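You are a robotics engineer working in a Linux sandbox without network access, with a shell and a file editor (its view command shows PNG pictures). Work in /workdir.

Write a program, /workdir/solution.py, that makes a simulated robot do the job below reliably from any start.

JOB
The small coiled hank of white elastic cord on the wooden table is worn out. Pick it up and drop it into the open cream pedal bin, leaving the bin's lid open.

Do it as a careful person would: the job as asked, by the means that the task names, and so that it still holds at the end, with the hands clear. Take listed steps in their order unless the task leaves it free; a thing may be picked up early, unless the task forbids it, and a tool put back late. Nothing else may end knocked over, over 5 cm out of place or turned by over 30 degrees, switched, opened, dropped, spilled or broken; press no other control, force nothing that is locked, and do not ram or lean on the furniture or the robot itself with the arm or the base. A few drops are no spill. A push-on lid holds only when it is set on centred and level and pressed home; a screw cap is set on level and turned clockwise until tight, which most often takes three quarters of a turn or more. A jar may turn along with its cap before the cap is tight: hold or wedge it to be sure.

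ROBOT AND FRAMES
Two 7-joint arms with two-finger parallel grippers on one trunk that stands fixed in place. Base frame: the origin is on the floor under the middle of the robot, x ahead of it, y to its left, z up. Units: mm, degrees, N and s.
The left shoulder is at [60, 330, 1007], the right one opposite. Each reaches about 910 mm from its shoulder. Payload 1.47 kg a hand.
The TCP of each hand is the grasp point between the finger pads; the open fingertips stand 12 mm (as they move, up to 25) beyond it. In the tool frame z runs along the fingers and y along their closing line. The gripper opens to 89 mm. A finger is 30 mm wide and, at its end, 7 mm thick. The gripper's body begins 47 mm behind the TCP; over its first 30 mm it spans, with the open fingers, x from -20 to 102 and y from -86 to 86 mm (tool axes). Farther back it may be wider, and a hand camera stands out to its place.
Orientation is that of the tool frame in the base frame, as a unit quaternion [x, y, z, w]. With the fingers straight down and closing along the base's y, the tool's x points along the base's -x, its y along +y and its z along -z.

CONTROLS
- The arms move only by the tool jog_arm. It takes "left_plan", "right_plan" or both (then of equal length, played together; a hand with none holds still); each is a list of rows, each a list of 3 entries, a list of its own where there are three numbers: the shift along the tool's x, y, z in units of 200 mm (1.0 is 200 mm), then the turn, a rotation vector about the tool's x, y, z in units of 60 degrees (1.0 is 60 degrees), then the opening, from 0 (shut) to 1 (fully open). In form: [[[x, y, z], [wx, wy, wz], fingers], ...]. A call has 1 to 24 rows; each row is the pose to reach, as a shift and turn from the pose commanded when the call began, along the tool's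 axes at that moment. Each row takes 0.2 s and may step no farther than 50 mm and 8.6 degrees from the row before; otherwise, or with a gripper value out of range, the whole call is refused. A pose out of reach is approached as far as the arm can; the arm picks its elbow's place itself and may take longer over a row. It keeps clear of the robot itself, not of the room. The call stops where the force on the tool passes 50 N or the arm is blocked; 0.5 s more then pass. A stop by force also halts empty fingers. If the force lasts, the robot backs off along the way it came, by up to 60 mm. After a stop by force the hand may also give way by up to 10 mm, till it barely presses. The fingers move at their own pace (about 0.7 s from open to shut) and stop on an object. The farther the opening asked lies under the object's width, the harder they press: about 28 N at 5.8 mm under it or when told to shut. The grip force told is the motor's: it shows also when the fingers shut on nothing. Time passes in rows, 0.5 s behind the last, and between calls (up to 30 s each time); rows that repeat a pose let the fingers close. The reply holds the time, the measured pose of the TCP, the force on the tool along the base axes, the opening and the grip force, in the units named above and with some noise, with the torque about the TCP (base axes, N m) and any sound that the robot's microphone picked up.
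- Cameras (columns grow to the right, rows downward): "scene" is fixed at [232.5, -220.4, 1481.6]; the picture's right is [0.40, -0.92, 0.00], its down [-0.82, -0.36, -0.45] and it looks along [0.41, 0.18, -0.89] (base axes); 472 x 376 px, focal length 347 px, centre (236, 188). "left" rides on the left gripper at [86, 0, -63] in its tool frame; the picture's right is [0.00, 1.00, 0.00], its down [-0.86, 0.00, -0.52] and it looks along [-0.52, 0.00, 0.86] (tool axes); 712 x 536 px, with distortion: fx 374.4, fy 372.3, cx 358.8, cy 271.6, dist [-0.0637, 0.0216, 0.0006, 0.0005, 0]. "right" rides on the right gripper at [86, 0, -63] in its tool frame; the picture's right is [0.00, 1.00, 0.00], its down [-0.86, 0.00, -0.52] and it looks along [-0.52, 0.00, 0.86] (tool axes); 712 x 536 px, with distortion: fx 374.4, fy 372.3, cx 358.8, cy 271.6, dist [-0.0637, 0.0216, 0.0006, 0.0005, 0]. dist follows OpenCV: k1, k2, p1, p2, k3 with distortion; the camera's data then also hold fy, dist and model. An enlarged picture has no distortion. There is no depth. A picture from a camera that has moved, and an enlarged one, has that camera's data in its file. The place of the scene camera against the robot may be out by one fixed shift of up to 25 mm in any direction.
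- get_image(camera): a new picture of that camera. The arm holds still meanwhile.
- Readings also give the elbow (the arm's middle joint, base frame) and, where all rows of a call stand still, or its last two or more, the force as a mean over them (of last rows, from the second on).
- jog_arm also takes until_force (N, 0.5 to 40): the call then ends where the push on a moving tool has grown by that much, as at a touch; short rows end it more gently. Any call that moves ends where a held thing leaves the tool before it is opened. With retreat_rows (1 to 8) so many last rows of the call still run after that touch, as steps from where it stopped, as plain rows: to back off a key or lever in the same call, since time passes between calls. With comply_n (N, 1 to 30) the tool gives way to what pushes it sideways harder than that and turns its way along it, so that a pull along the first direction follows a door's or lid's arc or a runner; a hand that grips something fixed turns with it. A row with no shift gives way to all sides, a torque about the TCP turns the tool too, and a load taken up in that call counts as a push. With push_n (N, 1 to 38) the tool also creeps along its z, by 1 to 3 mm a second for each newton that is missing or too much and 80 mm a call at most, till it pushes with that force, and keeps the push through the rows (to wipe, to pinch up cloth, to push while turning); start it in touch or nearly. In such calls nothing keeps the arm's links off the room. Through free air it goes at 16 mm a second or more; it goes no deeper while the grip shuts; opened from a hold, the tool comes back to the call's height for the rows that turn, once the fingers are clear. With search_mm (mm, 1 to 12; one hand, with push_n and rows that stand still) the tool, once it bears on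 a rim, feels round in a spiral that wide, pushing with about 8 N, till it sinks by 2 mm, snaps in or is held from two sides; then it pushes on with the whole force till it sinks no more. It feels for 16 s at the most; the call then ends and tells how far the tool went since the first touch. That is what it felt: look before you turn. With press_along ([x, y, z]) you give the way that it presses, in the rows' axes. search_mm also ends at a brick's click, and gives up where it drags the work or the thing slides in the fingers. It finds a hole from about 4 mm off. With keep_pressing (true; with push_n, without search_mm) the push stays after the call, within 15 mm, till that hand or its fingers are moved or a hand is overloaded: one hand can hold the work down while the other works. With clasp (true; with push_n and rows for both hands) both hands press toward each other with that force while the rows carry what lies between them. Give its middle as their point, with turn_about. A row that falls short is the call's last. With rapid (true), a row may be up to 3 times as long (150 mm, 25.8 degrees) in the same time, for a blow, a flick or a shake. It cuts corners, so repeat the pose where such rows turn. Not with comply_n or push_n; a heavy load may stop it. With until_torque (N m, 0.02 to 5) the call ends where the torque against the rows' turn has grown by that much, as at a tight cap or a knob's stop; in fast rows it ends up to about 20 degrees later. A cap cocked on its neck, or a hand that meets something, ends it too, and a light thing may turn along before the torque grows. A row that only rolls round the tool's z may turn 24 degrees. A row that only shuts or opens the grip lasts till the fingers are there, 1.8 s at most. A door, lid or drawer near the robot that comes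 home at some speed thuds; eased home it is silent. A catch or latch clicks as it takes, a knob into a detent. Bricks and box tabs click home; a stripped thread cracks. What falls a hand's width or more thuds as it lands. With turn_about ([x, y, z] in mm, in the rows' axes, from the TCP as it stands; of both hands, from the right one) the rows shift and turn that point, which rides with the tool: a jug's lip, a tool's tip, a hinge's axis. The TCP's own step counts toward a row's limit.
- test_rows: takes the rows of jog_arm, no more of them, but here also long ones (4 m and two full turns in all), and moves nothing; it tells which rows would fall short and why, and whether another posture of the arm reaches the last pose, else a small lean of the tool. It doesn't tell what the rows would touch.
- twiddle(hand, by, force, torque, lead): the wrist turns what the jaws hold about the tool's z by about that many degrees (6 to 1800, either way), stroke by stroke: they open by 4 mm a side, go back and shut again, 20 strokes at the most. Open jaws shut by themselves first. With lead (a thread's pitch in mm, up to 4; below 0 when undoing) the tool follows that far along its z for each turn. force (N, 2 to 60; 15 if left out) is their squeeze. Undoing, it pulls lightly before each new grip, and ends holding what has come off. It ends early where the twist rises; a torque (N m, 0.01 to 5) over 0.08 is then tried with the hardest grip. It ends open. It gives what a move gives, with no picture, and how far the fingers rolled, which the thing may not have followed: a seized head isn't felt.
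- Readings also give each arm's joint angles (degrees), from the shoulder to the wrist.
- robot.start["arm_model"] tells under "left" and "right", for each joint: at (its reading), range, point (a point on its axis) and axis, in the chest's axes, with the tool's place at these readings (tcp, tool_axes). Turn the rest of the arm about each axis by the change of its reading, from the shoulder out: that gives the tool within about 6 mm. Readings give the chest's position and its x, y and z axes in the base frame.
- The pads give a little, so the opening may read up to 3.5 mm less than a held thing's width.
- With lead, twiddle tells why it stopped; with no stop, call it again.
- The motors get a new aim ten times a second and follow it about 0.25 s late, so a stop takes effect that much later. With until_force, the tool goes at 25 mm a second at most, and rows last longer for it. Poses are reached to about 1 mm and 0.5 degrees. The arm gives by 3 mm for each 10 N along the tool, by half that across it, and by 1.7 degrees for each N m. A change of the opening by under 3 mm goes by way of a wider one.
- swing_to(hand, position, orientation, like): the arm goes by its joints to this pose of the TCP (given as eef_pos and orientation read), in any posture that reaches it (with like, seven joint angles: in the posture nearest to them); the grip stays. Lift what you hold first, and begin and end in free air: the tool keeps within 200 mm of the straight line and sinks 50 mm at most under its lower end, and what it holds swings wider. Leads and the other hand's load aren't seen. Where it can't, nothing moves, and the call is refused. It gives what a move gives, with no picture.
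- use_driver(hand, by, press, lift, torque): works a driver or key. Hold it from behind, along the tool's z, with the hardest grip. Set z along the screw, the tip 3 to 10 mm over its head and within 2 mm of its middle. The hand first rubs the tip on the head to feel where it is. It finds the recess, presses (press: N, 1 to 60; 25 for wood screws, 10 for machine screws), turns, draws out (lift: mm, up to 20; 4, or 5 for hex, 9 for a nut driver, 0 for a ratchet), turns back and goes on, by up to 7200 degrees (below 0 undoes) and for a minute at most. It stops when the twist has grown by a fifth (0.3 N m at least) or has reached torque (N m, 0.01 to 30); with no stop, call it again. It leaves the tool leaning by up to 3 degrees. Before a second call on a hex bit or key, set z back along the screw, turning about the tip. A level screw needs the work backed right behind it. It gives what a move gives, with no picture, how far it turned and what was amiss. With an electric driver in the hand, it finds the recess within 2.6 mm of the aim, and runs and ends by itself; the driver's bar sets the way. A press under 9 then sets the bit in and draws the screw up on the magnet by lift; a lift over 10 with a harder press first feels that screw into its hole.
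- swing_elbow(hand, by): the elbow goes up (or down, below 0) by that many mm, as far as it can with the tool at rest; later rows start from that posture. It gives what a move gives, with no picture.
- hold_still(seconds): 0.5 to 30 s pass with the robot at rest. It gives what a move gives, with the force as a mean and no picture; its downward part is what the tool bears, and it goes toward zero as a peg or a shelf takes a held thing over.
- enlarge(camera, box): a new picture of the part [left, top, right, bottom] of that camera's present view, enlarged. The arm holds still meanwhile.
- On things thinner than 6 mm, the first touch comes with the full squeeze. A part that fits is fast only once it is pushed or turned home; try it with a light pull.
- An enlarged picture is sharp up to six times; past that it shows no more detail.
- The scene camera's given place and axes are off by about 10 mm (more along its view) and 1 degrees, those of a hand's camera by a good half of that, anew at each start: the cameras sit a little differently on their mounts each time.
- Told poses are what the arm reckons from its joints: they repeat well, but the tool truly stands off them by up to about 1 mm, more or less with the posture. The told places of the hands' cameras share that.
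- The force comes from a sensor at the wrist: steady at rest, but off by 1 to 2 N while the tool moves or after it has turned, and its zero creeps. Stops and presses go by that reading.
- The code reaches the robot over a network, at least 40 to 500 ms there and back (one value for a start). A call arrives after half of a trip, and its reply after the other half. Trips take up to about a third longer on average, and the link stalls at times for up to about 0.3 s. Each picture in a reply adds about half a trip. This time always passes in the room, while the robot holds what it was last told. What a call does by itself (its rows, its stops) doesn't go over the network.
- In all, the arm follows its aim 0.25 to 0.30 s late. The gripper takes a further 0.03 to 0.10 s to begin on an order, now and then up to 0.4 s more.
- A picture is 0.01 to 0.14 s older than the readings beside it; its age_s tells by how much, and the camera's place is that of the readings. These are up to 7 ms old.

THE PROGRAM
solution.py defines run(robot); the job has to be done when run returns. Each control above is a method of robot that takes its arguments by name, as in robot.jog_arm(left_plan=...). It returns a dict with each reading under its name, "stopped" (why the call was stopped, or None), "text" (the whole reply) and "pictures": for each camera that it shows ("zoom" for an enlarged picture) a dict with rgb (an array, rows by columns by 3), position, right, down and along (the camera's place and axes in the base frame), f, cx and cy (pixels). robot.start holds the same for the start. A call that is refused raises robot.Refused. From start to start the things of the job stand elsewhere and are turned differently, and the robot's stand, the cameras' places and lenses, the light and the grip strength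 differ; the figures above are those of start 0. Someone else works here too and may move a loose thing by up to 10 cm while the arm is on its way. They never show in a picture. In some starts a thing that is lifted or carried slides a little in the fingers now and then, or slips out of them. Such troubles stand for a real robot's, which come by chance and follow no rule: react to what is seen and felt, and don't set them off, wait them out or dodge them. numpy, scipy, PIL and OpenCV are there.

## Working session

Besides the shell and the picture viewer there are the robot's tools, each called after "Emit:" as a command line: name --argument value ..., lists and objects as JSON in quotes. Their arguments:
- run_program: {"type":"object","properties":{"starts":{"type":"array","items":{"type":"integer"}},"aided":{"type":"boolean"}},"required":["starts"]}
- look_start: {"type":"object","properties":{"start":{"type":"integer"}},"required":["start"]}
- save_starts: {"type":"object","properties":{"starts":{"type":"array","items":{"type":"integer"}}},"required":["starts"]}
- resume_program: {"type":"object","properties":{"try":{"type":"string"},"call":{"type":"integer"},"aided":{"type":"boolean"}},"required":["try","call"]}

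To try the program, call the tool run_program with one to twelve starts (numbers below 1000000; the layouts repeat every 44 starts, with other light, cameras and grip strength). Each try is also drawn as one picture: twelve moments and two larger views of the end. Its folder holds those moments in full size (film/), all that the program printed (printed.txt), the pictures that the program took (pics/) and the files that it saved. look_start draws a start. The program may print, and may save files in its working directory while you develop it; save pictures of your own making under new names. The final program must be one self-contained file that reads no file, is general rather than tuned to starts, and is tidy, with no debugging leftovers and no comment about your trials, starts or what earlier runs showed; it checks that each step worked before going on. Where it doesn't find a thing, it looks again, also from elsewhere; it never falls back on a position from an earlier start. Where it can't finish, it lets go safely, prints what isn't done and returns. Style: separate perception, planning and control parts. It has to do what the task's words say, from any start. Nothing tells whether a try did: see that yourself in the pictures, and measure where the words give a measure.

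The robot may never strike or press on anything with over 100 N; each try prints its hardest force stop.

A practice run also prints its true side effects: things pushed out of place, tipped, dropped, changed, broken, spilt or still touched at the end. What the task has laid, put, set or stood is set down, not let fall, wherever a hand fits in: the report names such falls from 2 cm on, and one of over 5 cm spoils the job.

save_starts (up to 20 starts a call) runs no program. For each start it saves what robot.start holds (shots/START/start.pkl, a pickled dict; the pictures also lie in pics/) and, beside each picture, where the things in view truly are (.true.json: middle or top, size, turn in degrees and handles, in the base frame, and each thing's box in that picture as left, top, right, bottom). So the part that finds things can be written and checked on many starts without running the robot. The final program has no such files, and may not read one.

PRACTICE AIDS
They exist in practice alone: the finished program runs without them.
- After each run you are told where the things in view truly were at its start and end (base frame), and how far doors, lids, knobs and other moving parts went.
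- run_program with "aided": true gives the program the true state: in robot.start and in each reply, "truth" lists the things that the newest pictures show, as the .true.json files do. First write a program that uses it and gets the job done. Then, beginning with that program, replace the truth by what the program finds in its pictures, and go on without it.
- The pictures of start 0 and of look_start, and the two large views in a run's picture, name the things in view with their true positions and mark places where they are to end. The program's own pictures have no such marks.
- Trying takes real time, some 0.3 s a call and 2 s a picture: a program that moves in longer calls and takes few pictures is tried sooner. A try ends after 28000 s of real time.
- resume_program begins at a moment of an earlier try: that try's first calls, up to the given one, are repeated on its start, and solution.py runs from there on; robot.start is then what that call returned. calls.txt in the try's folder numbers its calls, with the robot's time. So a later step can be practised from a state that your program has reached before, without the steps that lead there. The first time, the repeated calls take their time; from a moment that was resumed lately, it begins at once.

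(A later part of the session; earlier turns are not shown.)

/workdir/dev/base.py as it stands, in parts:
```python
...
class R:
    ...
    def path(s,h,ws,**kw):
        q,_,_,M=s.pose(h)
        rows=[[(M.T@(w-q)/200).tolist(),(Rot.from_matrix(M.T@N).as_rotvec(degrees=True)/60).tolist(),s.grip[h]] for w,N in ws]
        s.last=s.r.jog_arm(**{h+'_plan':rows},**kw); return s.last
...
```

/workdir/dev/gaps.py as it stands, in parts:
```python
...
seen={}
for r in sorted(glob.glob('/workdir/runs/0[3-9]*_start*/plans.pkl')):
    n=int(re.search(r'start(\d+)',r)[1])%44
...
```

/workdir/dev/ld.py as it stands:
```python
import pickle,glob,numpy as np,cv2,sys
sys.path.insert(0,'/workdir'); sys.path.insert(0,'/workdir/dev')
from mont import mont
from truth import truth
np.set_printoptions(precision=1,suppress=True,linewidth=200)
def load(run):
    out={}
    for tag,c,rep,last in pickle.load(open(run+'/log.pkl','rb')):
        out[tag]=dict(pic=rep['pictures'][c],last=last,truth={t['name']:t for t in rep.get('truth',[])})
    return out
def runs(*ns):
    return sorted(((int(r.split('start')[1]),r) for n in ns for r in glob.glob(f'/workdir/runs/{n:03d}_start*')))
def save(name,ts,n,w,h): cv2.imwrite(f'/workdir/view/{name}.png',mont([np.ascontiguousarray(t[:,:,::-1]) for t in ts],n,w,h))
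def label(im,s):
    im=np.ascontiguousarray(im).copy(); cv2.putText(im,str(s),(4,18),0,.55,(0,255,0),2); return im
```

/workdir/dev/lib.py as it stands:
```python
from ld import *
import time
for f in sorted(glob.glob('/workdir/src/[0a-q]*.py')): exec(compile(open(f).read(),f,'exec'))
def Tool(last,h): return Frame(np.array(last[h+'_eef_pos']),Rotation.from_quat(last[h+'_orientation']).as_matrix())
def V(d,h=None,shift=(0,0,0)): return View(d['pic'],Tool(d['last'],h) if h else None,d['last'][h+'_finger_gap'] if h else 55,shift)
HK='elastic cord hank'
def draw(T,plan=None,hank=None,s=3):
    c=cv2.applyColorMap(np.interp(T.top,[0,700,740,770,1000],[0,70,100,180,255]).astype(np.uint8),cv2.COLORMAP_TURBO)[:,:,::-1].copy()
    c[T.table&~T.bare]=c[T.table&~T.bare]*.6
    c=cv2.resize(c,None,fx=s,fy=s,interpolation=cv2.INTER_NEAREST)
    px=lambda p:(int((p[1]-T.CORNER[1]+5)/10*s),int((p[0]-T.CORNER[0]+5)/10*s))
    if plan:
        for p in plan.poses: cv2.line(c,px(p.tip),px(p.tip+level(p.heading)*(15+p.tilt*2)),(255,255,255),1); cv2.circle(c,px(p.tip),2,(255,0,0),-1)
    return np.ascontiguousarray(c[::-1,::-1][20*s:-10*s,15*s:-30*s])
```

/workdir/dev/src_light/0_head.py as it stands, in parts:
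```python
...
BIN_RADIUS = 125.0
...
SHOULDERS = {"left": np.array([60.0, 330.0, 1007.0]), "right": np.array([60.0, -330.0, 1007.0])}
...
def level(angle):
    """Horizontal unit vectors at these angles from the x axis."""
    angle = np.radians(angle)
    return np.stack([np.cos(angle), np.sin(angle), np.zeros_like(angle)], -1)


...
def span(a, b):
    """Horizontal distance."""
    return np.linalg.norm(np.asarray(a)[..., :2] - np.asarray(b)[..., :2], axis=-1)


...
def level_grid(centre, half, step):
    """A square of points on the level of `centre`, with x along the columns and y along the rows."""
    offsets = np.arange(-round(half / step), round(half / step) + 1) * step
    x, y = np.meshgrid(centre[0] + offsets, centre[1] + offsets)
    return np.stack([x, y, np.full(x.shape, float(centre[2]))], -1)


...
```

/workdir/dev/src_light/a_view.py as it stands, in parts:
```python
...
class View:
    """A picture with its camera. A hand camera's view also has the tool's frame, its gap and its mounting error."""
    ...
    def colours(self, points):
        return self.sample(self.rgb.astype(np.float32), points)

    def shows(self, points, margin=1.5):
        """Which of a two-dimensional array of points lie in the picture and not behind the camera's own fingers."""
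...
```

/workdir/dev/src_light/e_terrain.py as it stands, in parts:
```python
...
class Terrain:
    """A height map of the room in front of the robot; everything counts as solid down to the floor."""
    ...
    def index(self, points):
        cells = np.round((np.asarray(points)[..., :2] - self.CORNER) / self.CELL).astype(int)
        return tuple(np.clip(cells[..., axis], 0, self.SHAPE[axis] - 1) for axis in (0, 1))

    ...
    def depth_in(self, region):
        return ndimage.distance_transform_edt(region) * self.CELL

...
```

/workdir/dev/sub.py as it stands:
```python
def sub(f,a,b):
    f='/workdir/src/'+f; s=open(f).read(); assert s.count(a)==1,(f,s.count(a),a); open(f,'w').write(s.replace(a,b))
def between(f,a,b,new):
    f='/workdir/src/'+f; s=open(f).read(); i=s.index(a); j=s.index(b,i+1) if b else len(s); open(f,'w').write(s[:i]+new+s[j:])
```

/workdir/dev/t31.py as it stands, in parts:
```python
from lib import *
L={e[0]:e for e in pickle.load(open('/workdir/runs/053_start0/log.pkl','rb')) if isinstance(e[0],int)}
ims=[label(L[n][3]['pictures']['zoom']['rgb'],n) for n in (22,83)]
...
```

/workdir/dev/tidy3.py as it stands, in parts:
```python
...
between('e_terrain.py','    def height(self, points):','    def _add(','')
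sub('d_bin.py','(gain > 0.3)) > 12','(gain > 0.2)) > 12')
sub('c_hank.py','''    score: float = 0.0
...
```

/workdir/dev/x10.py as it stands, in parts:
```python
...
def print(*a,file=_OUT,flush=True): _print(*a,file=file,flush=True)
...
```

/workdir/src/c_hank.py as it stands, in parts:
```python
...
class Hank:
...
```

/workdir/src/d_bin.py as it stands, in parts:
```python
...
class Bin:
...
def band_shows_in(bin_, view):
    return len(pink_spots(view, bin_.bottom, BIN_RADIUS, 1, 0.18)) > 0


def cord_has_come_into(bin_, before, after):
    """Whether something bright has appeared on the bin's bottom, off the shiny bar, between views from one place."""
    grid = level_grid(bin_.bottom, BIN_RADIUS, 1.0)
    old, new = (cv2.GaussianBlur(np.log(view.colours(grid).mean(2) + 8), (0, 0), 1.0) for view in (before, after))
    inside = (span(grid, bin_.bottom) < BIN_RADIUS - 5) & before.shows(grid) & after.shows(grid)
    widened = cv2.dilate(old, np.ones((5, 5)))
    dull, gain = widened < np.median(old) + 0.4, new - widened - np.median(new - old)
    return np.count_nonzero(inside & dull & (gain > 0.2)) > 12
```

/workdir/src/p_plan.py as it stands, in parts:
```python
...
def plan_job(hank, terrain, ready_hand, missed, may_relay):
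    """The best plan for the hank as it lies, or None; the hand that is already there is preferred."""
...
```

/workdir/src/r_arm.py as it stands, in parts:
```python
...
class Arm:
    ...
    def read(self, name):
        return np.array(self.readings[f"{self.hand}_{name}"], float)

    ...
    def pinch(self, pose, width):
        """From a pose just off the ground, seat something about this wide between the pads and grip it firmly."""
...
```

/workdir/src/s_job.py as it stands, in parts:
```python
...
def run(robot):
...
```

```bash
cd /workdir && n=$(grep -n "^drop(" runs/057_start110/trace.txt | tail -1 | cut -d: -f1); sed -n "$((n-3)),$((n+45))p" runs/057_start110/trace.txt | cut -c1-230; cd dev; cat > t36.py <<'E'
from lib import *
L={e[0]:e for e in pickle.load(open('/workdir/runs/057_start110/log.pkl','rb')) if isinstance(e[0],int)}
ims=[]
for n,e in L.items():
    if e[1]=='enlarge' and e[2]['camera']!='scene':
        i=e[3]['pictures']['zoom']['rgb']; ims.append(label((255*(i/255.)**.55).astype(np.uint8),n))
save('a',ims,2,712,536)
E
python t36.py
```

```text
  follow(right, [Pose([636.5  48.6 796.1] 18 0)]) -> True
  holds(right) -> True
pick_up -> True
drop(right, Plan(right>None cost 0.04 n 19 Pose([636.3  50.1 793.7] 18 0)..Pose([ 522. -260.  380.] 18 0))) ...
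    #113 t188.9 jog_arm right n3 [717.8, -21.2, 818.9] ask 23.5 gap 26.0 gf 8.2 F [0.2, -0.1, -0.2] el [ 317. -214. 1103.]  
  follow(right, [Pose([664.2  26.7 793.7] 18 0), Pose([692.1   3.4 793.7] 18 0), Pose([720.  -20.  793.7] 18 5)]) -> True
  holds(right) -> True
    #114 t190.8 jog_arm right n4 [521.4, -261.3, 665.7] ask 23.5 gap 26.0 gf 8.4 F [-0.2, 0.4, -0.3] el [ 271. -306. 1215.]  
  dash(right, [10: ..Pose([ 522. -260.  639.] 18 0)]) -> True
  holds(right) -> True
  bin_still_there(right) ...
    #115 get_image {'camera': 'right'} 
    bin_mouths([ 522. -260.  345.], 150, 0.4) -> [[ 518. -264.  345.]]
  bin_still_there -> True
    #116 t193.5 jog_arm right n6 [521.5, -261.6, 406.1] ask 23.5 gap 26.0 gf 8.2 F [-0.3, 0.4, -0.1] el [ 355. -290.  991.]  
  follow(right, [6: ..Pose([ 522. -260.  380.] 18 0)]) -> True
  holds(right) -> True
  #117 t195.4 jog_arm right n3 [521.3, -261.7, 406.1] ask 55.0 gap 55.2 gf 0.1 F [-0.1, 0.4, -0.2] el [ 355. -290.  991.]  ['heard: thud']
  #118 t197.4 hold_still right n0 [521.3, -261.7, 406.1] ask 0.0 gap 55.2 gf 0.1 F [0.1, 0.1, 0.0] el [ 355. -290.  991.]  
  #119 get_image {'camera': 'right'} 
  #120 enlarge {'camera': 'right', 'box': [164, 0, 558, 295]} 
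  band_shows_in(Bin([ 522. -260.  345.] 198.0)) -> False
    #121 t200.9 jog_arm right n7 [522.0, -260.5, 665.0] ask 55.0 gap 55.2 gf 0.0 F [-0.1, 0.1, 0.1] el [ 272. -309. 1214.]  
  follow(right, [7: ..Pose([ 522. -260.  639.] 18 0)]) -> True
  shows_in_bin() ...
    survey(right, [ 522. -260.  345.]) ...
      plan_travel(right, Pose([ 522. -260.  639.] 18 0), Pose([ 472.6 -267.5 1075. ] 9 30)) -> [11: ..Pose([ 472.6 -267.5 1075. ] 9 30)]
        #122 t204.0 jog_arm right n11 [460.2, -270.9, 1097.1] ask 55.0 gap 55.2 gf 0.1 F [-0.4, -0.4, -0.3] el [ -75. -350. 1272.]  
      follow(right, [11: ..Pose([ 472.6 -267.5 1075. ] 9 30)]) -> True
      #123 t205.2 swing_to right n0 [455.6, -238.5, 1097.7] ask 0.0 gap 55.2 gf 0.1 F [-0.6, -0.6, -0.5] el [ -71. -361. 1273.]  
      #124 t207.2 hold_still right n0 [455.6, -238.8, 1097.6] ask 0.0 gap 55.2 gf 0.0 F [-0.5, -0.8, -0.5] el [ -71. -361. 1273.]  
      #125 get_image {'camera': 'right'} 
        #126 t209.0 jog_arm right n2 [464.4, -299.8, 1096.6] ask 55.0 gap 55.2 gf 0.1 F [-0.3, -0.6, -0.5] el [ -71. -364. 1272.]  
      follow(right, [Pose([ 477.1 -297.2 1075. ] 9 30)]) -> True
      #127 t211.1 hold_still right n0 [464.2, -299.4, 1097.1] ask 0.0 gap 55.2 gf 0.1 F [-0.5, -0.5, -0.4] el [ -72. -363. 1272.]  
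      #128 get_image {'camera': 'right'} 
    survey -> [, arr(159552, 3)]
    #129 t214.0 hold_still right n0 [464.2, -299.4, 1097.1] ask 0.0 gap 55.2 gf 0.2 F [-0.5, -0.4, -0.6] el [ -72. -363. 1272.]  
    #130 get_image {'camera': 'right'} 
    #131 enlarge {'camera': 'right', 'box': [284, 210, 405, 301]} 
    band_shows_in(Bin([ 522. -260.  345.] 198.0)) -> False
    cord_has_come_into(Bin([ 522. -260.  345.] 198.0)) -> False
  shows_in_bin -> False
drop -> False
look_for_hank() ...
  survey(right, [636.3  50.1 749.8]) ...
    #132 t217.1 swing_to right n0 [566.7, 42.6, 1096.3] ask 0.0 gap 55.2 gf 0.1 F [-0.7, -0.4, -0.6] el [ 136. -282. 1291.]  
    #133 t219.1 hold_still right n0 [567.1, 41.0, 1097.4] ask 0.0 gap 55.2 gf 0.2 F [-0.5, -0.8, -0.2] el [ 135. -282. 1291.]  
    #134 get_image {'camera': 'right'} 
```

View /workdir/view/a.png

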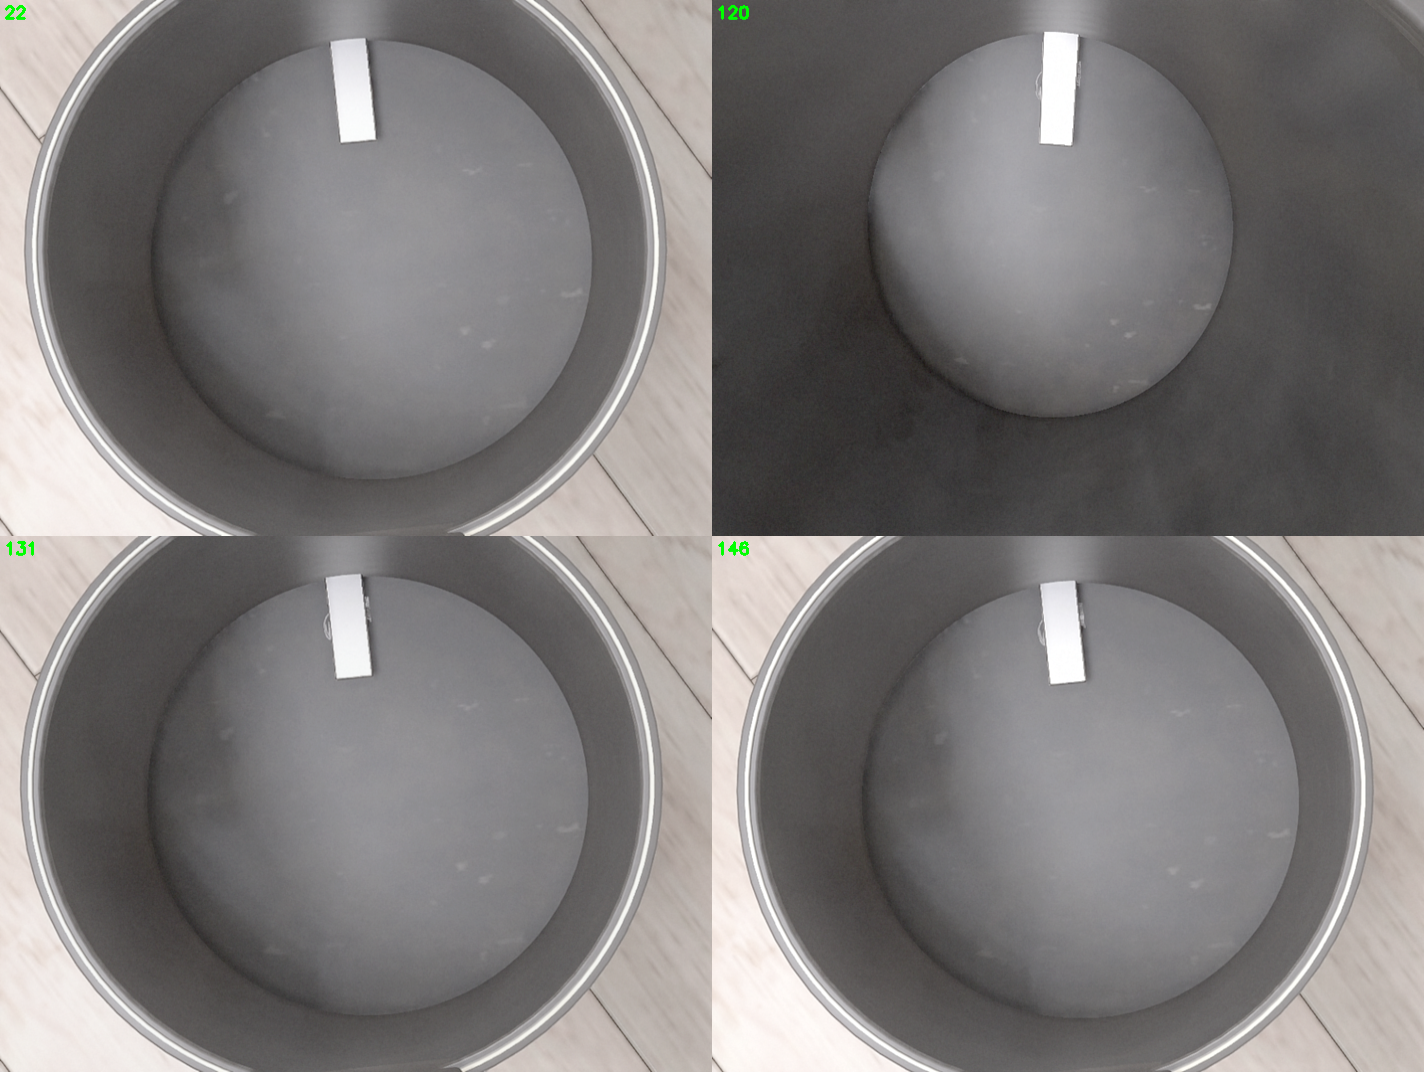

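```bash
cd /workdir/dev && cat > t37.py <<'E'
from lib import *
import re
num=lambda s:np.array(re.findall(r'-?\d+\.?\d*',s),float)
for n in (40,41,42,43,44,45,53,56,57):
  for st,r in runs(n):
    try: T=open(r+'/trace.txt').read().split('\n')
    except: continue
    prev=None
    for i,l in enumerate(T):
        m=re.search(r'#\d+ t(\S+) jog_arm \w+ n(\d+) (\[[^]]*\]) ask \S+ gap (\S+) gf (\S+)',l)
        if 'held thing left' in l and m:
            p=num(m[3]); nxt=None
            for k in T[i+1:]:
                if k.startswith('look_for_hank ->'): nxt=k; break
            h=re.search(r'Hank\((\[[^]]*\]) yaw \S+ side (\S+)',nxt or '')
            pin=[k for k in T[:i] if 'pinch(' in k][-1:] or ['']
            pm=re.search(r'\] (\S+) (\S+)\), (\S+)\)',pin[0])
            if p[2]<760: continue
            if h:
                q=num(h[1]); a=prev[0][:2]; b=p[:2]; t=np.clip((q[:2]-a)@(b-a)/max((b-a)@(b-a),1),0,1); d=q[:2]-(a+t*(b-a))
                hd=float(pm[1]) if pm else 0
                print(n,st,'gf',prev[1],'gap',prev[2],'tilt',pm and pm[2],'len',int(np.linalg.norm(b-a)),'t%.1f'%t,'off',int(np.linalg.norm(d)),'ahead/across',int(d@level(hd)[:2]),int(d@level(hd+90)[:2]),'side',h[2])
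            else: print(n,st,'gf',prev[1],'gap',prev[2],'tilt',pm and pm[2],'from',prev[0],'to',p,'->',(nxt or 'LOST')[-8:])
        if m: prev=(num(m[3]),m[5],m[4])
E
python t37.py
```

```text
40 56 gf 0.1 gap 26.7 tilt None len 0 t1.0 off 6 ahead/across 2 -5 side 1
41 55 gf 0.0 gap 24.8 tilt 45 len 0 t0.0 off 4 ahead/across -3 -3 side 1
43 67 gf 0.1 gap 29.2 tilt 20 len 1 t0.0 off 8 ahead/across -1 8 side 1
44 90 gf 0.0 gap 32.9 tilt None len 0 t0.0 off 129 ahead/across -102 78 side 1
45 98 gf 0.1 gap 28.8 tilt 20 len 0 t1.0 off 7 ahead/across 5 4 side 1
53 0 gf 8.1 gap 25.2 tilt 5 from [694.2  65.5 822.9] to [652.4 -66.  819.2] ->  -> None
53 3 gf 6.0 gap 25.3 tilt 0 len 186 t0.9 off 19 ahead/across -4 -19 side -1
53 3 gf 8.2 gap 25.3 tilt 0 len 330 t0.6 off 0 ahead/across 0 0 side -1
53 21 gf 7.6 gap 25.5 tilt 0 len 274 t0.4 off 5 ahead/across -2 -4 side 1
53 26 gf 8.6 gap 25.5 tilt 0 from [497.9  79.2 821.4] to [ 555.7 -149.6  819.8] ->  -> None
53 89 gf 7.7 gap 25.3 tilt 0 from [472.3  81.7 821.2] to [ 428.5 -125.5  820.1] -> LOST
53 101 gf 5.7 gap 25.2 tilt 5 from [696.5 -84.1 822.8] to [ 732.2 -200.7  810.7] -> LOST
53 103 gf 7.8 gap 25.6 tilt 0 len 282 t0.3 off 4 ahead/across 3 2 side 1
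53 105 gf 8.2 gap 24.8 tilt 45 len 9 t1.0 off 32 ahead/across -18 -26 side -1
53 105 gf 9.2 gap 24.4 tilt 30 len 250 t1.0 off 36 ahead/across -36 -1 side 1
53 105 gf 0.0 gap 29.2 tilt 30 len 0 t1.0 off 6 ahead/across -2 -5 side 1
53 105 gf 0.1 gap 20.4 tilt 15 len 0 t0.2 off 6 ahead/across -5 3 side 1
53 105 gf 7.8 gap 24.4 tilt 10 len 0 t1.0 off 15 ahead/across 10 -11 side -1
56 15 gf 9.6 gap 25.2 tilt 0 len 0 t0.0 off 39 ahead/across -15 35 side -1
56 26 gf 8.9 gap 27.0 tilt 0 len 244 t0.7 off 0 ahead/across 0 0 side 1
56 89 gf 8.3 gap 25.3 tilt 35 len 150 t0.8 off 1 ahead/across 0 -1 side -1
56 89 gf 1.2 gap 23.7 tilt 15 len 139 t0.0 off 50 ahead/across -25 43 side 1
56 100 gf 7.7 gap 24.8 tilt 15 len 37 t1.0 off 16 ahead/across -4 -15 side -1
56 101 gf 8.0 gap 26.1 tilt 25 len 214 t0.9 off 23 ahead/across 8 -21 side -1
56 103 gf 7.0 gap 25.3 tilt 0 len 322 t0.9 off 2 ahead/across -1 0 side 1
56 103 gf 0.0 gap 22.4 tilt 0 len 0 t0.0 off 26 ahead/across -13 23 side 1
56 107 gf 0.0 gap 22.2 tilt 0 len 0 t0.6 off 3 ahead/across -2 -1 side 1
57 108 gf 6.9 gap 19.2 tilt 35 len 0 t0.0 off 73 ahead/across -25 -69 side -1
57 111 gf 6.8 gap 26.5 tilt 0 len 208 t0.2 off 7 ahead/across -5 -4 side 1
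57 112 gf 10.5 gap 25.2 tilt 5 len 118 t1.0 off 20 ahead/across -5 19 side 1
57 112 gf 8.5 gap 25.2 tilt 25 len 100 t0.9 off 44 ahead/across -24 -37 side 1
57 112 gf 8.4 gap 26.0 tilt 20 len 67 t1.0 off 42 ahead/across -4 42 side 1
57 113 gf 7.0 gap 26.5 tilt 30 len 169 t0.9 off 13 ahead/across 11 5 side 1
57 116 gf 7.7 gap 24.8 tilt 15 from [783.7 122.4 821.7] to [645.1 164.4 821.3] -> LOST
57 117 gf 0.2 gap 30.8 tilt None len 0 t1.0 off 132 ahead/across -129 24 side 1
```

View /workdir/runs/057_start116/film.png

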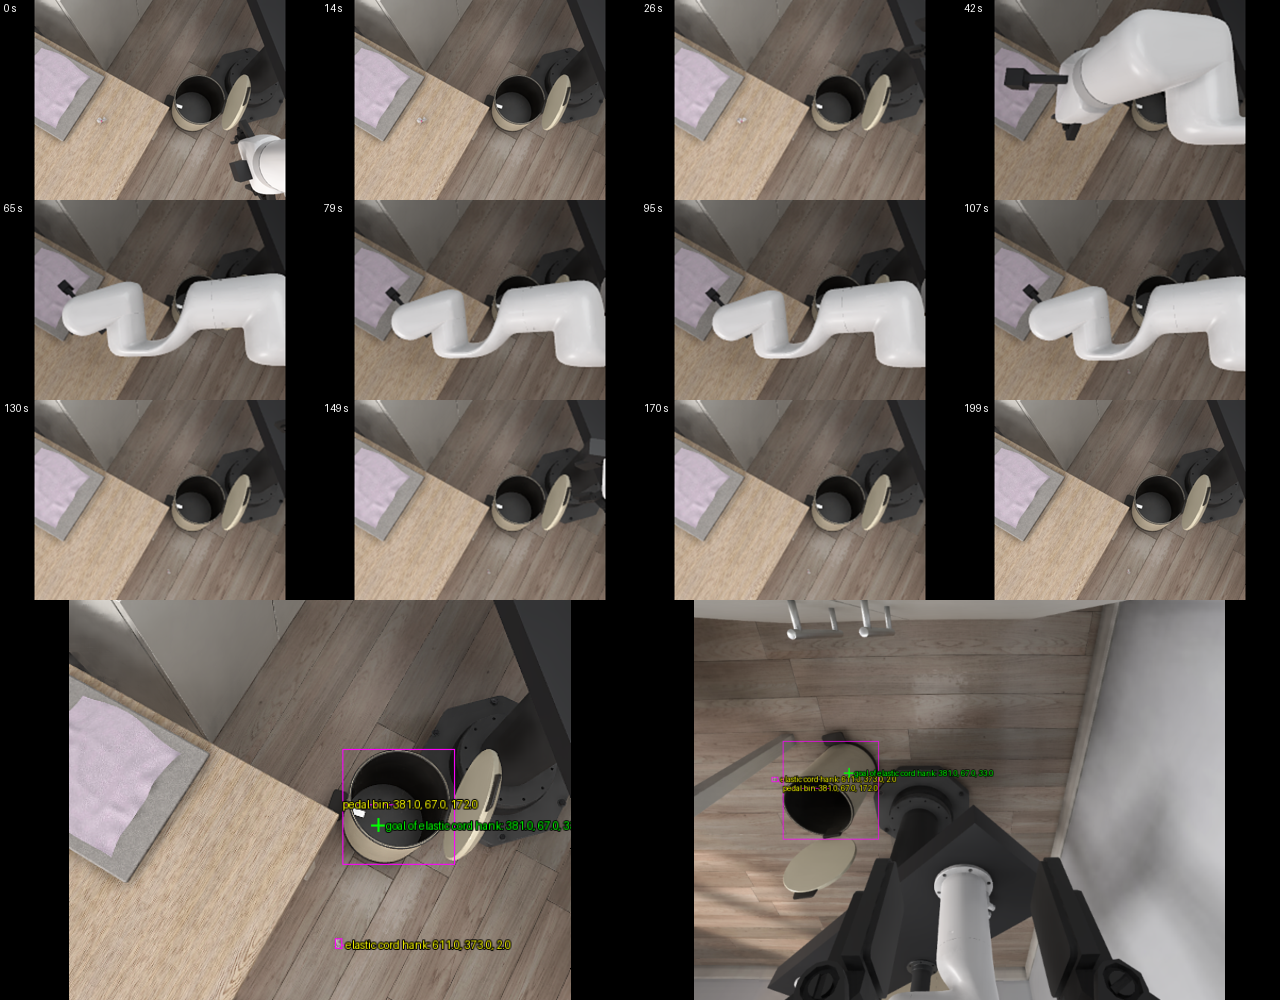

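```bash
cd /workdir && ls dev/x*.py; cat dev/x7.py 2>/dev/null | head -60; for r in runs/048_start0 runs/050_start0 runs/049_start0; do echo == $r; ls $r; head -20 $r/printed.txt | cut -c1-200; done; ls -d runs/048* runs/049* runs/050*
```

```text
dev/x1.py
dev/x10.py
dev/x11.py
dev/x2.py
dev/x3.py
dev/x4.py
dev/x5.py
dev/x6.py
dev/x7.py
dev/x8.py
dev/x9.py

# ---- experiment: watch the hank in the fingers
_SH=[]
def _snap(arm,tag):
    r=arm.robot.enlarge(camera=arm.hand,box=[290,310,430,415]); f=arm.frame
    t=[t for t in r.get('truth',[]) if t['name'][:3]=='ela']
    loc=(np.array(t[0]['centre'])-f.origin)@f.axes if t else None
    _SH.append((tag,float(arm.readings['time_s']),r['pictures']['zoom']['rgb'][::2,::2],loc,float(arm.read('finger_gap')),float(arm.read('grip_force')))); _LOG.clear()
def _exp(robot):
    global LIGHT_GRIP
    job=Job(robot); _LOG.clear()
    for arm in job.arms.values(): arm.set_gap(OPEN_GAP); arm.rise()
    job.find_bin(); place=None; hand=None; home=None; S=SHOULDERS['left']; arm=job.arms['left']; hank=None
    cases=list(CASES)
    try:
      for cyc in range(len(CASES)+3):
        if not cases: break
        tilt,grip,turn,n=cases[0]
        if hank is None:
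            job.hand,job.place=hand,place; hank=job.look_for_hank(); hand=job.hand
            if place is not None: print('   moved',(hank.centre-place)[:2])
            T=job.terrain=Terrain(job.clouds.values(),job.bin,job.table_height)
            if hand!='left': job.survey('left',hank.centre); hand='left'
        if home is None:
            d=T.depth_in(T.bare).clip(0,110)-(span(T.cells,S)-620).clip(min=0)-1e3*~T.bare; home=T.cells.reshape(-1,3)[d.argmax()]; print('home',home,d.max())
        c=grasp_costs('left',hank,T)
        offs=wrap(hank.side*(HEADINGS+90-hank.yaw)-62,180)
        c=np.where(c<NEVER,np.abs(offs)+np.abs(TILTS-tilt)+np.abs(HEADINGS-bearing(S,hank.centre))/100,NEVER)
        k=np.unravel_index(c.argmin(),c.shape); place=hank.centre
        above=Pose(at_height(hank.centre,hank.ground+45),HEADINGS[k],TILTS[k])
        if not job.pick_up(arm,hank,above): print(cyc,'no pick'); hank=None; continue
        cases.pop(0)
        H=Pose(at_height(home,above.tip[2]),float(bearing(S,home)),above.tilt)
        ok=arm.follow([H]) and arm.holds()
        if ok and grip: arm.set_gap(arm.read('finger_gap')-grip)
        if ok and turn: ok=arm.follow([Pose(H.tip+[0,0,50],H.heading,turn)])
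        t0=arm.readings['time_s']; P=arm.pose
        for rep in range(n):
            _snap(arm,f'C{cyc} g{grip} t{turn}')
            ok=ok and arm.holds()
            if not ok: break
            ok=arm.follow([P.raised(8*(rep%2==0))],stride=2)
        print(f'C{cyc} grip {grip} turn {turn}','OK' if ok else 'LOST',round(arm.readings['time_s']-t0,1),arm.readings['stopped'])
        arm.follow([H]); job.set_down(arm); place=arm.pose.tip
        hank=find_hank(arm.look(),at_height(place,job.table_height+3.5),60) if ok else None
    except Halt as e: print('halt',e)
    finally: pickle.dump(_SH,open('shots.pkl','wb'))
_run=_exp
_print=print; _OUT=open('res.txt','w')
def print(*a,file=_OUT,flush=True): _print(*a,file=file,flush=True)
CASES=[(0,0,0,16),(0,2.5,0,12),(0,2.5,0,12),(0,2.5,0,12)]
== runs/048_start0
== runs/050_start0
== runs/049_start0
runs/048_start15
runs/048_start21
runs/048_start3
runs/048_start89
runs/049_start15
runs/049_start89
runs/050_start15
runs/050_start21
runs/050_start89ls: cannot access 'runs/048_start0': No such file or directory
head: cannot open 'runs/048_start0/printed.txt' for reading: No such file or directory
ls: cannot access 'runs/050_start0': No such file or directory
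head: cannot open 'runs/050_start0/printed.txt' for reading: No such file or directory
ls: cannot access 'runs/049_start0': No such file or directory
head: cannot open 'runs/049_start0/printed.txt' for reading: No such file or directory
```

```bash
cd /workdir && for r in runs/048_start15 runs/048_start21 runs/048_start89 runs/050_start15 runs/050_start21 runs/050_start89; do echo == $r; cat $r/res.txt | cut -c1-110 | head -40; done
```

```text
== runs/048_start15
home [410.   40.  750.4] 110.0
C0 s1 t0 behind off 2 25.2/2.3 z-0.9 n18 OK 26.0 2.8 2.4 2.5 2.9 2.7 3.0
C1 s1 t0 behind off 2 25.7/4.4 z-1.7 n19 LOST 15.9 4.1 4.2 4.5 4.5
   moved 42
C2 s1 t5 behind off 2 25.2/1.4 z-2.0 n18 OK 25.4 0.6 0.6 1.0 1.2 1.3 0.5
C3 s1 t5 behind off -2 25.7/4.2 z-1.7 n15 LOST 13.1 4.2 4.0 4.0
   moved 43
C4 s1 t0 behind off 0 25.7/2.1 z-1.5 n24 OK 25.2 1.8 2.0 2.2 2.0 1.8 2.2
C5 s1 t0 behind off -2 25.2/3.2 z-1.6 n27 LOST 4.6 3.3
   moved 64
C6 s1 t10 behind off -2 25.7/2.4 z-1.4 n22 OK 25.0 2.6 2.1 1.8 2.4 1.9 2.5
C7 s1 t10 behind off -2 24.5/4.2 z-1.1 n22 LOST 17.3 4.3 4.0 3.8 3.8
   moved 4
C8 s1 t0 behind off -2 25.9/2.3 z-1.4 n20 OK 25.5 2.4 2.5 2.4 2.5 1.8 1.9
C9 s1 t0 behind off -2 25.9/3.4 z-1.2 n20 LOST 10.3 3.2 3.3 2.9
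   moved 22
C10 s1 t5 behind off 2 25.2/2.2 z-1.3 n20 OK 26.4 1.8 2.3 2.2 2.2 2.3 2.2
C11 s1 t5 behind off -2 25.2/3.0 z-1.3 n23 LOST 2.9 3.3
   moved 82
C12 s-1 t0 behind off -2 25.2/2.5 z-1.6 n30 OK 25.9 3.0 2.4 2.4 2.6 2.1 2.5
C13 s-1 t0 behind off 0 25.2/4.4 z-1.3 n29 LOST 9.9 5.3 4.7
== runs/048_start21
home [670.  470.  746.7] 94.14059086724592
C0 s1 t0 behind off 2 None/None zNone nNone MOVED
   moved 62
C1 s1 t0 behind off 0 25.1/3.7 z-1.6 n17 LOST 2.6 
   moved 24
C2 s-1 t5 behind off 0 25.1/1.7 z-1.2 n15 OK 26.6 2.7 1.6 2.1 2.4 1.9 2.2
C3 s-1 t5 behind off -2 25.8/3.5 z-1.5 n15 OK 25.7 3.3 2.8 3.6 2.6 2.8 2.9
C4 s-1 t0 behind off -2 25.5/1.9 z-1.9 n20 LOST 10.0 1.7 2.4
   moved 6
C5 s-1 t0 behind off 2 25.1/3.7 z-1.5 n20 LOST 3.3 
   moved 10
C6 s1 t10 ahead off -2 25.1/2.5 z-1.3 n25 OK 26.2 2.7 2.2 2.1 2.7 2.3 2.6
C7 s1 t10 ahead off 0 25.5/3.3 z-1.2 n20 LIFTLOSS
   moved 16
C8 s1 t0 ahead off 0 25.5/2.2 z-1.3 n24 OK 27.6 2.3 2.3 2.3 2.2 2.4 2.4
C9 s1 t0 ahead off 0 26.2/4.0 z-1.3 n25 LOST 3.6 3.6
   moved 14
C10 s-1 t5 behind off 0 25.1/2.2 z-1.5 n21 OK 26.7 2.5 2.2 2.1 2.5 2.3 2.1
C11 s-1 t5 behind off 2 25.8/4.1 z-1.7 n19 LOST 5.8 4.7
   moved 77
C12 s-1 t0 ahead off 2 25.1/1.7 z-1.3 n21 OK 27.0 1.7 2.3 2.3 2.4 2.4 2.3
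C13 s-1 t0 ahead off -2 25.1/4.0 z-1.3 n28 LOST 10.2 3.7 3.4
== runs/048_start89
home [500. 210. 751.] 110.0
C0 s1 t0 behind off 28 None/None zNone nNone MOVED
   moved 55
C1 s1 t45 ahead off 0 25.6/4.3 z-1.4 n15 LOST 12.5 4.1 3.8
   moved 17
C2 s-1 t5 behind off -2 25.3/2.0 z-1.2 n21 OK 25.6 2.2 2.3 2.2 2.1 1.7 1.8
C3 s-1 t5 behind off 0 25.3/3.3 z-1.4 n23 LOST 5.7 3.0
   moved 50
C4 s-1 t0 behind off 0 25.3/2.4 z-1.3 n21 OK 24.7 2.3 2.4 2.2 2.2 2.6 2.2
C5 s-1 t0 behind off -2 26.4/4.3 z-1.3 n18 LOST 2.2 
   moved 11
C6 s1 t10 behind off 0 25.3/2.3 z-1.5 n19 OK 26.2 2.2 3.0 2.0 2.5 2.4 2.7
C7 s1 t10 behind off -2 25.3/3.2 z-1.4 n21 LOST 5.7 2.2
   moved 35
C8 s1 t0 behind off -2 25.3/2.5 z-1.4 n28 OK 24.5 2.2 2.6 3.1 3.0 3.0 2.2
C9 s1 t0 behind off 2 25.3/4.3 z-1.9 n16 LOST 2.0 1.5
   moved 36
C10 s1 t5 behind off -2 24.8/2.4 z-1.2 n26 OK 25.1 1.9 2.4 2.8 2.2 2.6 2.6
C11 s1 t5 behind off -2 25.3/4.3 z-1.3 n16 LOST 5.1 4.5
   moved 19
C12 s1 t0 behind off 2 25.3/2.3 z-1.5 n21 OK 24.8 2.8 2.9 3.0 3.1 2.6 2.8
C13 s1 t0 behind off 2 25.3/3.0 z-1.7 n16 LOST 9.1 3.2 2.9
== runs/050_start15
home [580.  390.  747.8] 81.72504656604804
0 no pick
   moved 26
C1 t0 grip 9.0 turn 90 LOST 5.2 4.7 24.7/6.6[-5  0 23] stopped in row 16 (left hand):
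   moved 151
C2 t0 grip 7.3 turn 0 LOST 1.6 7.5 25.9/8.0[ 0 -1 22] 25.9/7.4[-1 -2 21] stopped in row 10 (left hand):
   moved 20
C3 t0 grip 7.7 turn 90 LOST 1.5 0.0  stopped in row 3 (left hand): 
   moved 4
C4 t0 grip 7.8 turn 90 LOST 4.7 3.4 22.3/7.1[-3  0 22] stopped in row 11 (left hand):
   moved 101
5 no pick
   moved 0
6 no pick
   moved 0
7 no pick
   moved 0
8 no pick
   moved 0
9 no pick
   moved 0
10 no pick
   moved 0
11 no pick
== runs/050_start21
home [650.  320.  748.3] 64.86832980505139
C0 t0 grip 8.0 turn 90 LOST 5.5 2.8 25.1/8.1[-4  0 22] stopped in row 10 (left hand):
   moved 146
C1 t0 grip 7.3 turn 0 LOST 2.6 15.3 25.8/8.2[-3 -1 21] 25.8/7.4[-3 -1 21] 25.8/8.2[-3 -1 21] 25.5/7.5[-3 -1 20
   moved 38
C2 t0 grip 6.5 turn 90 LOST 2.1 0.0  stopped in row 4 (left hand): 
   moved 41
C3 t0 grip 7.7 turn 90 LOST 5.3 17.3 25.1/7.2[-4  0 24] 25.1/7.4[-4 -1 23] 24.7/6.5[-7 -1 21] 24.7/6.0[-7  0 2
   moved 120
C4 t0 grip 13.7 turn 0 LOST 4.1 4.6 24.7/13.8[ 0 -1 22] stopped in row 16 (left hand):
   moved 53
C5 t0 grip 7.5 turn 90 LOST 6.3 0.0  stopped in row 2 (left hand): 
   moved 27
C6 t0 grip 7.9 turn 90 LOST 4.4 19.0 25.5/7.6[-3 -1 22] 25.5/7.4[-3 -2 22] 25.5/7.9[-2 -1 22] 25.5/7.2[-3 -2 2
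   moved 45
C7 t0 grip 4.8 turn 90 LOST 3.8 0.0  stopped in row 5 (left hand): 
   moved 81
C8 t0 grip 13.6 turn 90 LOST 4.7 3.1 24.7/13.9[-4 -1 24] stopped in row 12 (left hand):
halt the left hand can't get clear
== runs/050_start89
home [610.  640.  749.9] 98.06248474865697
C0 t0 grip 7.9 turn 90 LOST 8.1 1.2 22.4/8.1[-3  0 22] stopped in row 2 (left hand): 
   moved 91
C1 t5 grip 8.2 turn 0 LOST 2.1 11.1 25.3/8.0[-9 -1 21] 25.3/8.7[-10   0  22] 25.3/8.0[-10   0  22] stopped in 
   moved 41
C2 t0 grip 6.9 turn 90 LOST 6.0 0.0  stopped in row 12 (left hand):
   moved 6
C3 t0 grip 8.0 turn 90 LOST 4.7 1.2 25.3/7.7[-2 -1 22] stopped in row 2 (left hand): 
   moved 2
C4 t0 grip 15.3 turn 0 LOST 0.9 4.3 25.6/15.0[-4 -1 22] stopped in row 16 (left hand):
   moved 80
C5 t0 grip 5.3 turn 90 LOST 2.1 0.0  stopped in row 3 (left hand): 
   moved 41
C6 t0 grip 7.3 turn 90 LOST 5.5 0.0  stopped in row 12 (left hand):
   moved 1
C7 t0 grip 7.6 turn 90 LOST 4.4 0.0  stopped in row 12 (left hand):
   moved 1
C8 t0 grip 7.7 turn 90 LOST 4.8 0.0  stopped in row 12 (left hand):
   moved 153
C9 t0 grip 8.3 turn 90 LOST 6.9 4.4 24.8/7.0[-4  0 23] stopped in row 16 (left hand):
   moved 1
C10 t0 grip 14.8 turn 90 LOST 5.7 0.0  stopped in row 12 (left hand):
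   moved 7
C11 t0 grip 14.9 turn 90 LOST 6.1 0.0  stopped in row 12 (left hand):
```

```bash
cd /workdir/dev && cat > t38.py <<'E'
from lib import *
import re
from multiprocessing import Pool
def pairs(run):
    out=[]
    try: L={e[0]:e for e in pickle.load(open(run+'/log.pkl','rb')) if isinstance(e[0],int)}
    except Exception: return out
    T=open(run+'/trace.txt').read().split('\n'); before=None; b=None
    for i,l in enumerate(T):
        m=re.search(r'confirm_bin.*-> Bin\(\[([^]]*)\]',l)
        if m: b=np.array(m[1].split(),float); before=None
        m=re.match(r'\s*#(\d+) enlarge \{.camera.: .(left|right)',l)
        if m and b is not None and int(m[1]) in L:
            e=L[int(m[1])]; h=m[2]
            if e[4][h+'_eef_pos'][2]<1000: continue
            d=(e[3]['pictures']['zoom'],{k:e[4][k] for k in (h+'_eef_pos',h+'_orientation',h+'_finger_gap')},h)
            if before is None: before=d; continue
            out.append((run.split('/')[-1],m[1],b,before,d))
    return out
rs=[r for n in range(30,58) for _,r in runs(n) if glob.glob(r+'/trace.txt')]
with Pool(2) as p: R=sum(p.map(pairs,rs),[])
pickle.dump(R,open('t38.pkl','wb')); print(len(R))
E
python t38.py; cat > t39.py <<'E'
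from lib import *
R=pickle.load(open('t38.pkl','rb'))
mk=lambda d:View(d[0],Tool(d[1],d[2]),d[1][d[2]+'_finger_gap'])
ims=[]
for name,n,c,b,a in R:
    b,a=mk(b),mk(a); B=Bin(c)
    if band_shows_in(B,a): continue
    grid = level_grid(B.bottom, BIN_RADIUS, 0.5)
    old, new = (cv2.GaussianBlur(np.log(view.colours(grid).mean(2) + 8), (0, 0), 1.0) for view in (b, a))
    sh,resp=cv2.phaseCorrelate(old,new,cv2.createHanningWindow(old.shape,cv2.CV_32F))
    inside = (span(grid, B.bottom) < BIN_RADIUS - 5) & b.shows(grid) & a.shows(grid)
    o=[]
    for k in (3,5,7,9):
        widened = cv2.dilate(old, np.ones((k, k)))
        dull, gain = widened < np.median(old) + 0.4, new - widened - np.median(new - old)
        o.append([int(np.count_nonzero(inside & dull & (gain > t))) for t in (.12,.2)])
    print(name,n,np.round(np.array(sh)/2,1),o)
    if '110' in name or name=='053_start0': ims+=[np.clip(np.dstack([(new-np.median(new))*150+100,(old-np.median(old))*150+100,(old-np.median(old))*150+100]),0,255).astype(np.uint8)]
save('a',ims,3,500,500)
E
python t39.py
```

```text
43
040_start49 98 [-0.2 -0.1] [[46, 14], [11, 0], [5, 0], [0, 0]]
043_start67 37 [-0.1 -0.1] [[0, 0], [0, 0], [0, 0], [0, 0]]
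043_start68 37 [-0.2 -0.1] [[7, 0], [0, 0], [0, 0], [0, 0]]
043_start69 37 [ 0.4 -0.1] [[54, 2], [2, 0], [0, 0], [0, 0]]
043_start70 37 [0.  0.4] [[29, 0], [0, 0], [0, 0], [0, 0]]
043_start71 37 [0.4 0.3] [[71, 12], [20, 0], [0, 0], [0, 0]]
043_start72 37 [ 0.1 -0.1] [[1, 0], [0, 0], [0, 0], [0, 0]]
043_start73 37 [-0.1 -0. ] [[18, 0], [0, 0], [0, 0], [0, 0]]
043_start89 37 [-0.4 -0.2] [[0, 0], [0, 0], [0, 0], [0, 0]]
043_start91 37 [ 0.1 -0.1] [[62, 2], [5, 0], [0, 0], [0, 0]]
043_start93 36 [ 0.1 -0.6] [[73, 9], [0, 0], [0, 0], [0, 0]]
053_start0 83 [ 0. -0.] [[11, 0], [0, 0], [0, 0], [0, 0]]
053_start89 123 [-0.2 -0.3] [[0, 0], [0, 0], [0, 0], [0, 0]]
053_start101 167 [0.1 0.1] [[1, 0], [0, 0], [0, 0], [0, 0]]
056_start103 103 [ 0.4 -0.1] [[0, 0], [0, 0], [0, 0], [0, 0]]
057_start110 131 [-0.3 -0. ] [[249, 202], [169, 127], [98, 71], [42, 28]]
057_start110 146 [-0.5 -0.1] [[219, 176], [155, 110], [84, 58], [35, 22]]
057_start113 104 [0. 0.] [[347, 41], [82, 2], [33, 0], [6, 0]]
057_start116 84 [-0.6  0.1] [[1, 0], [0, 0], [0, 0], [0, 0]]
```

View /workdir/view/a.png

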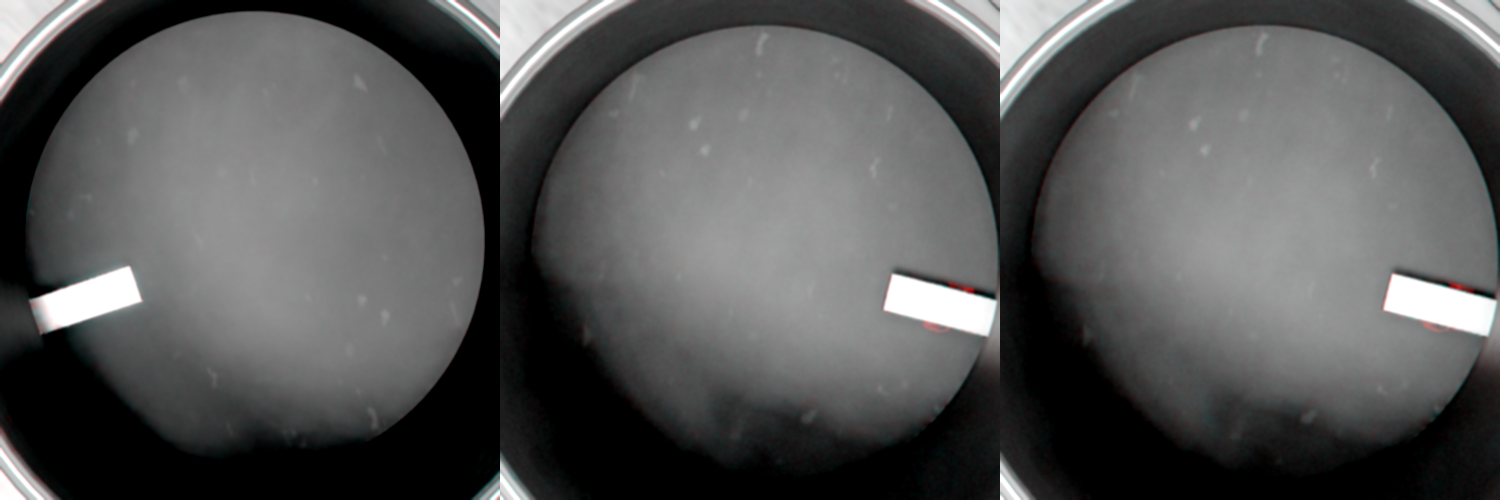

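```bash
cd /workdir && cat dev/t30.py && python - <<'E'
import sys; sys.path.insert(0,'dev')
from sub import *
sub('d_bin.py','level_grid(bin_.bottom, BIN_RADIUS, 1.0)','level_grid(bin_.bottom, BIN_RADIUS, 0.5)')
sub('d_bin.py','(gain > 0.2)) > 12','(gain > 0.2)) > 40')
E
cd dev; cat > t40.py <<'E'
from lib import *
import sys
def terr(p):
    T=Terrain.__new__(Terrain); T.__dict__.update(p['terrain']); T.bin=Bin(**p['bin']); T._sphere_floors={}; return T
ims=[]
for st,r in runs(56,57):
    for k,p in enumerate(pickle.load(open(r+'/plans.pkl','rb'))[:1]):
        T=terr(p); h=Hank(**p['hank']); t=time.time(); pl=plan_job(h,T,p['args'][0],[],True)
        if not pl: print(st,'none'); continue
        D=T.depth_in(T.table); d=[int(D[T.index(q.tip)]) for q in pl.poses]
        if pl.next_hand: print(st,f'relay {pl.hand}>{pl.next_hand} c{pl.cost:.2f} t{pl.poses[0].tilt:.0f} start {d[0]} min {min(d)} end {d[-1]} reach {span(pl.poses[-1].tip,SHOULDERS[pl.next_hand]):.0f} {time.time()-t:.1f}s')
        else: a,b=pl.crossing; print(st,f'drop {pl.hand} c{pl.cost:.2f} t{pl.poses[0].tilt:.0f} start {d[0]} min {min(d[:a+1])} halt {d[a]} dash n{b-a} z{pl.poses[b].tip[2]:.0f}->{pl.poses[-1].tip[2]:.0f} {time.time()-t:.1f}s')
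        ims.append(label(draw(T,pl,s=3),st))
save('a',ims,6,300,215)
E
python t40.py
```

```text
from gaps import *
def terr(p):
    T=Terrain.__new__(Terrain); T.__dict__.update(p['terrain']); T.bin=Bin(**p['bin']); T._sphere_floors={}; T.tight_spot=None; return T
if __name__=='__main__':
  for n,p in sorted(seen.items()):
    T=terr(p); H=Hank(**p['hank']); t=time.time(); q=plan_job(H,T,p['args'][0],[],False); t=time.time()-t
    if not q: print(n,None); continue
    a,b=q.crossing; P=q.poses
    print(n,q.hand[0],f'c{q.cost:.2f} {t:.1f}s walk {span(P[0].tip,P[a].tip):.0f} dash {span(P[a].tip,P[b].tip):.0f} n{b-a} arr z{P[b].tip[2]:.0f} off {span(P[b].tip,T.bin.centre):.0f} turn {P[b].heading-P[a].heading:.0f}/{P[b].tilt-P[a].tilt:.0f} end {P[-1].tip[2]:.0f}')
0 drop left c0.47 t5 start 50 min 50 halt 64 dash n9 z639->423 0.6s
3 drop left c0.43 t0 start 260 min 64 halt 64 dash n8 z639->423 0.3s
15 drop right c0.42 t5 start 170 min 60 halt 60 dash n9 z639->380 2.7s
21 drop left c0.16 t0 start 202 min 60 halt 60 dash n7 z639->380 0.2s
26 relay left>right c0.39 t0 start 210 min 100 end 100 reach 594 2.7s
89 relay left>right c0.39 t35 start 280 min 100 end 100 reach 567 3.1s
100 relay left>left c0.34 t15 start 42 min 42 end 64 reach 632 0.3s
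101 relay right>right c0.52 t30 start 127 min 63 end 63 reach 687 2.3s
103 drop right c0.41 t0 start 170 min 60 halt 60 dash n9 z639->380 2.7s
105 relay left>right c0.63 t45 start 106 min 64 end 64 reach 746 1.3s
106 relay left>left c0.51 t20 start 64 min 56 end 56 reach 639 0.3s
107 relay left>left c0.64 t25 start 80 min 60 end 60 reach 674 0.4s
108 none
109 drop left c0.21 t0 start 200 min 60 halt 60 dash n7 z639->380 0.2s
110 relay left>right c0.40 t30 start 70 min 56 end 56 reach 693 1.3s
111 relay left>right c0.50 t0 start 210 min 110 end 110 reach 474 3.0s
112 drop left c1.49 t5 start 56 min 56 halt 64 dash n8 z790->462 3.0s
113 relay left>right c0.36 t35 start 191 min 56 end 56 reach 696 0.4s
114 relay left>right c0.42 t5 start 220 min 104 end 104 reach 601 3.2s
115 relay left>right c0.43 t35 start 141 min 56 end 56 reach 692 0.4s
116 relay left>left c2.31 t15 start 155 min 64 end 64 reach 614 4.2s
117 relay left>left c0.62 t20 start 98 min 64 end 64 reach 680 0.3s
132 drop left c0.50 t5 start 56 min 56 halt 64 dash n9 z639->423 0.7s
133 relay left>right c0.39 t35 start 290 min 100 end 100 reach 533 3.0s
```

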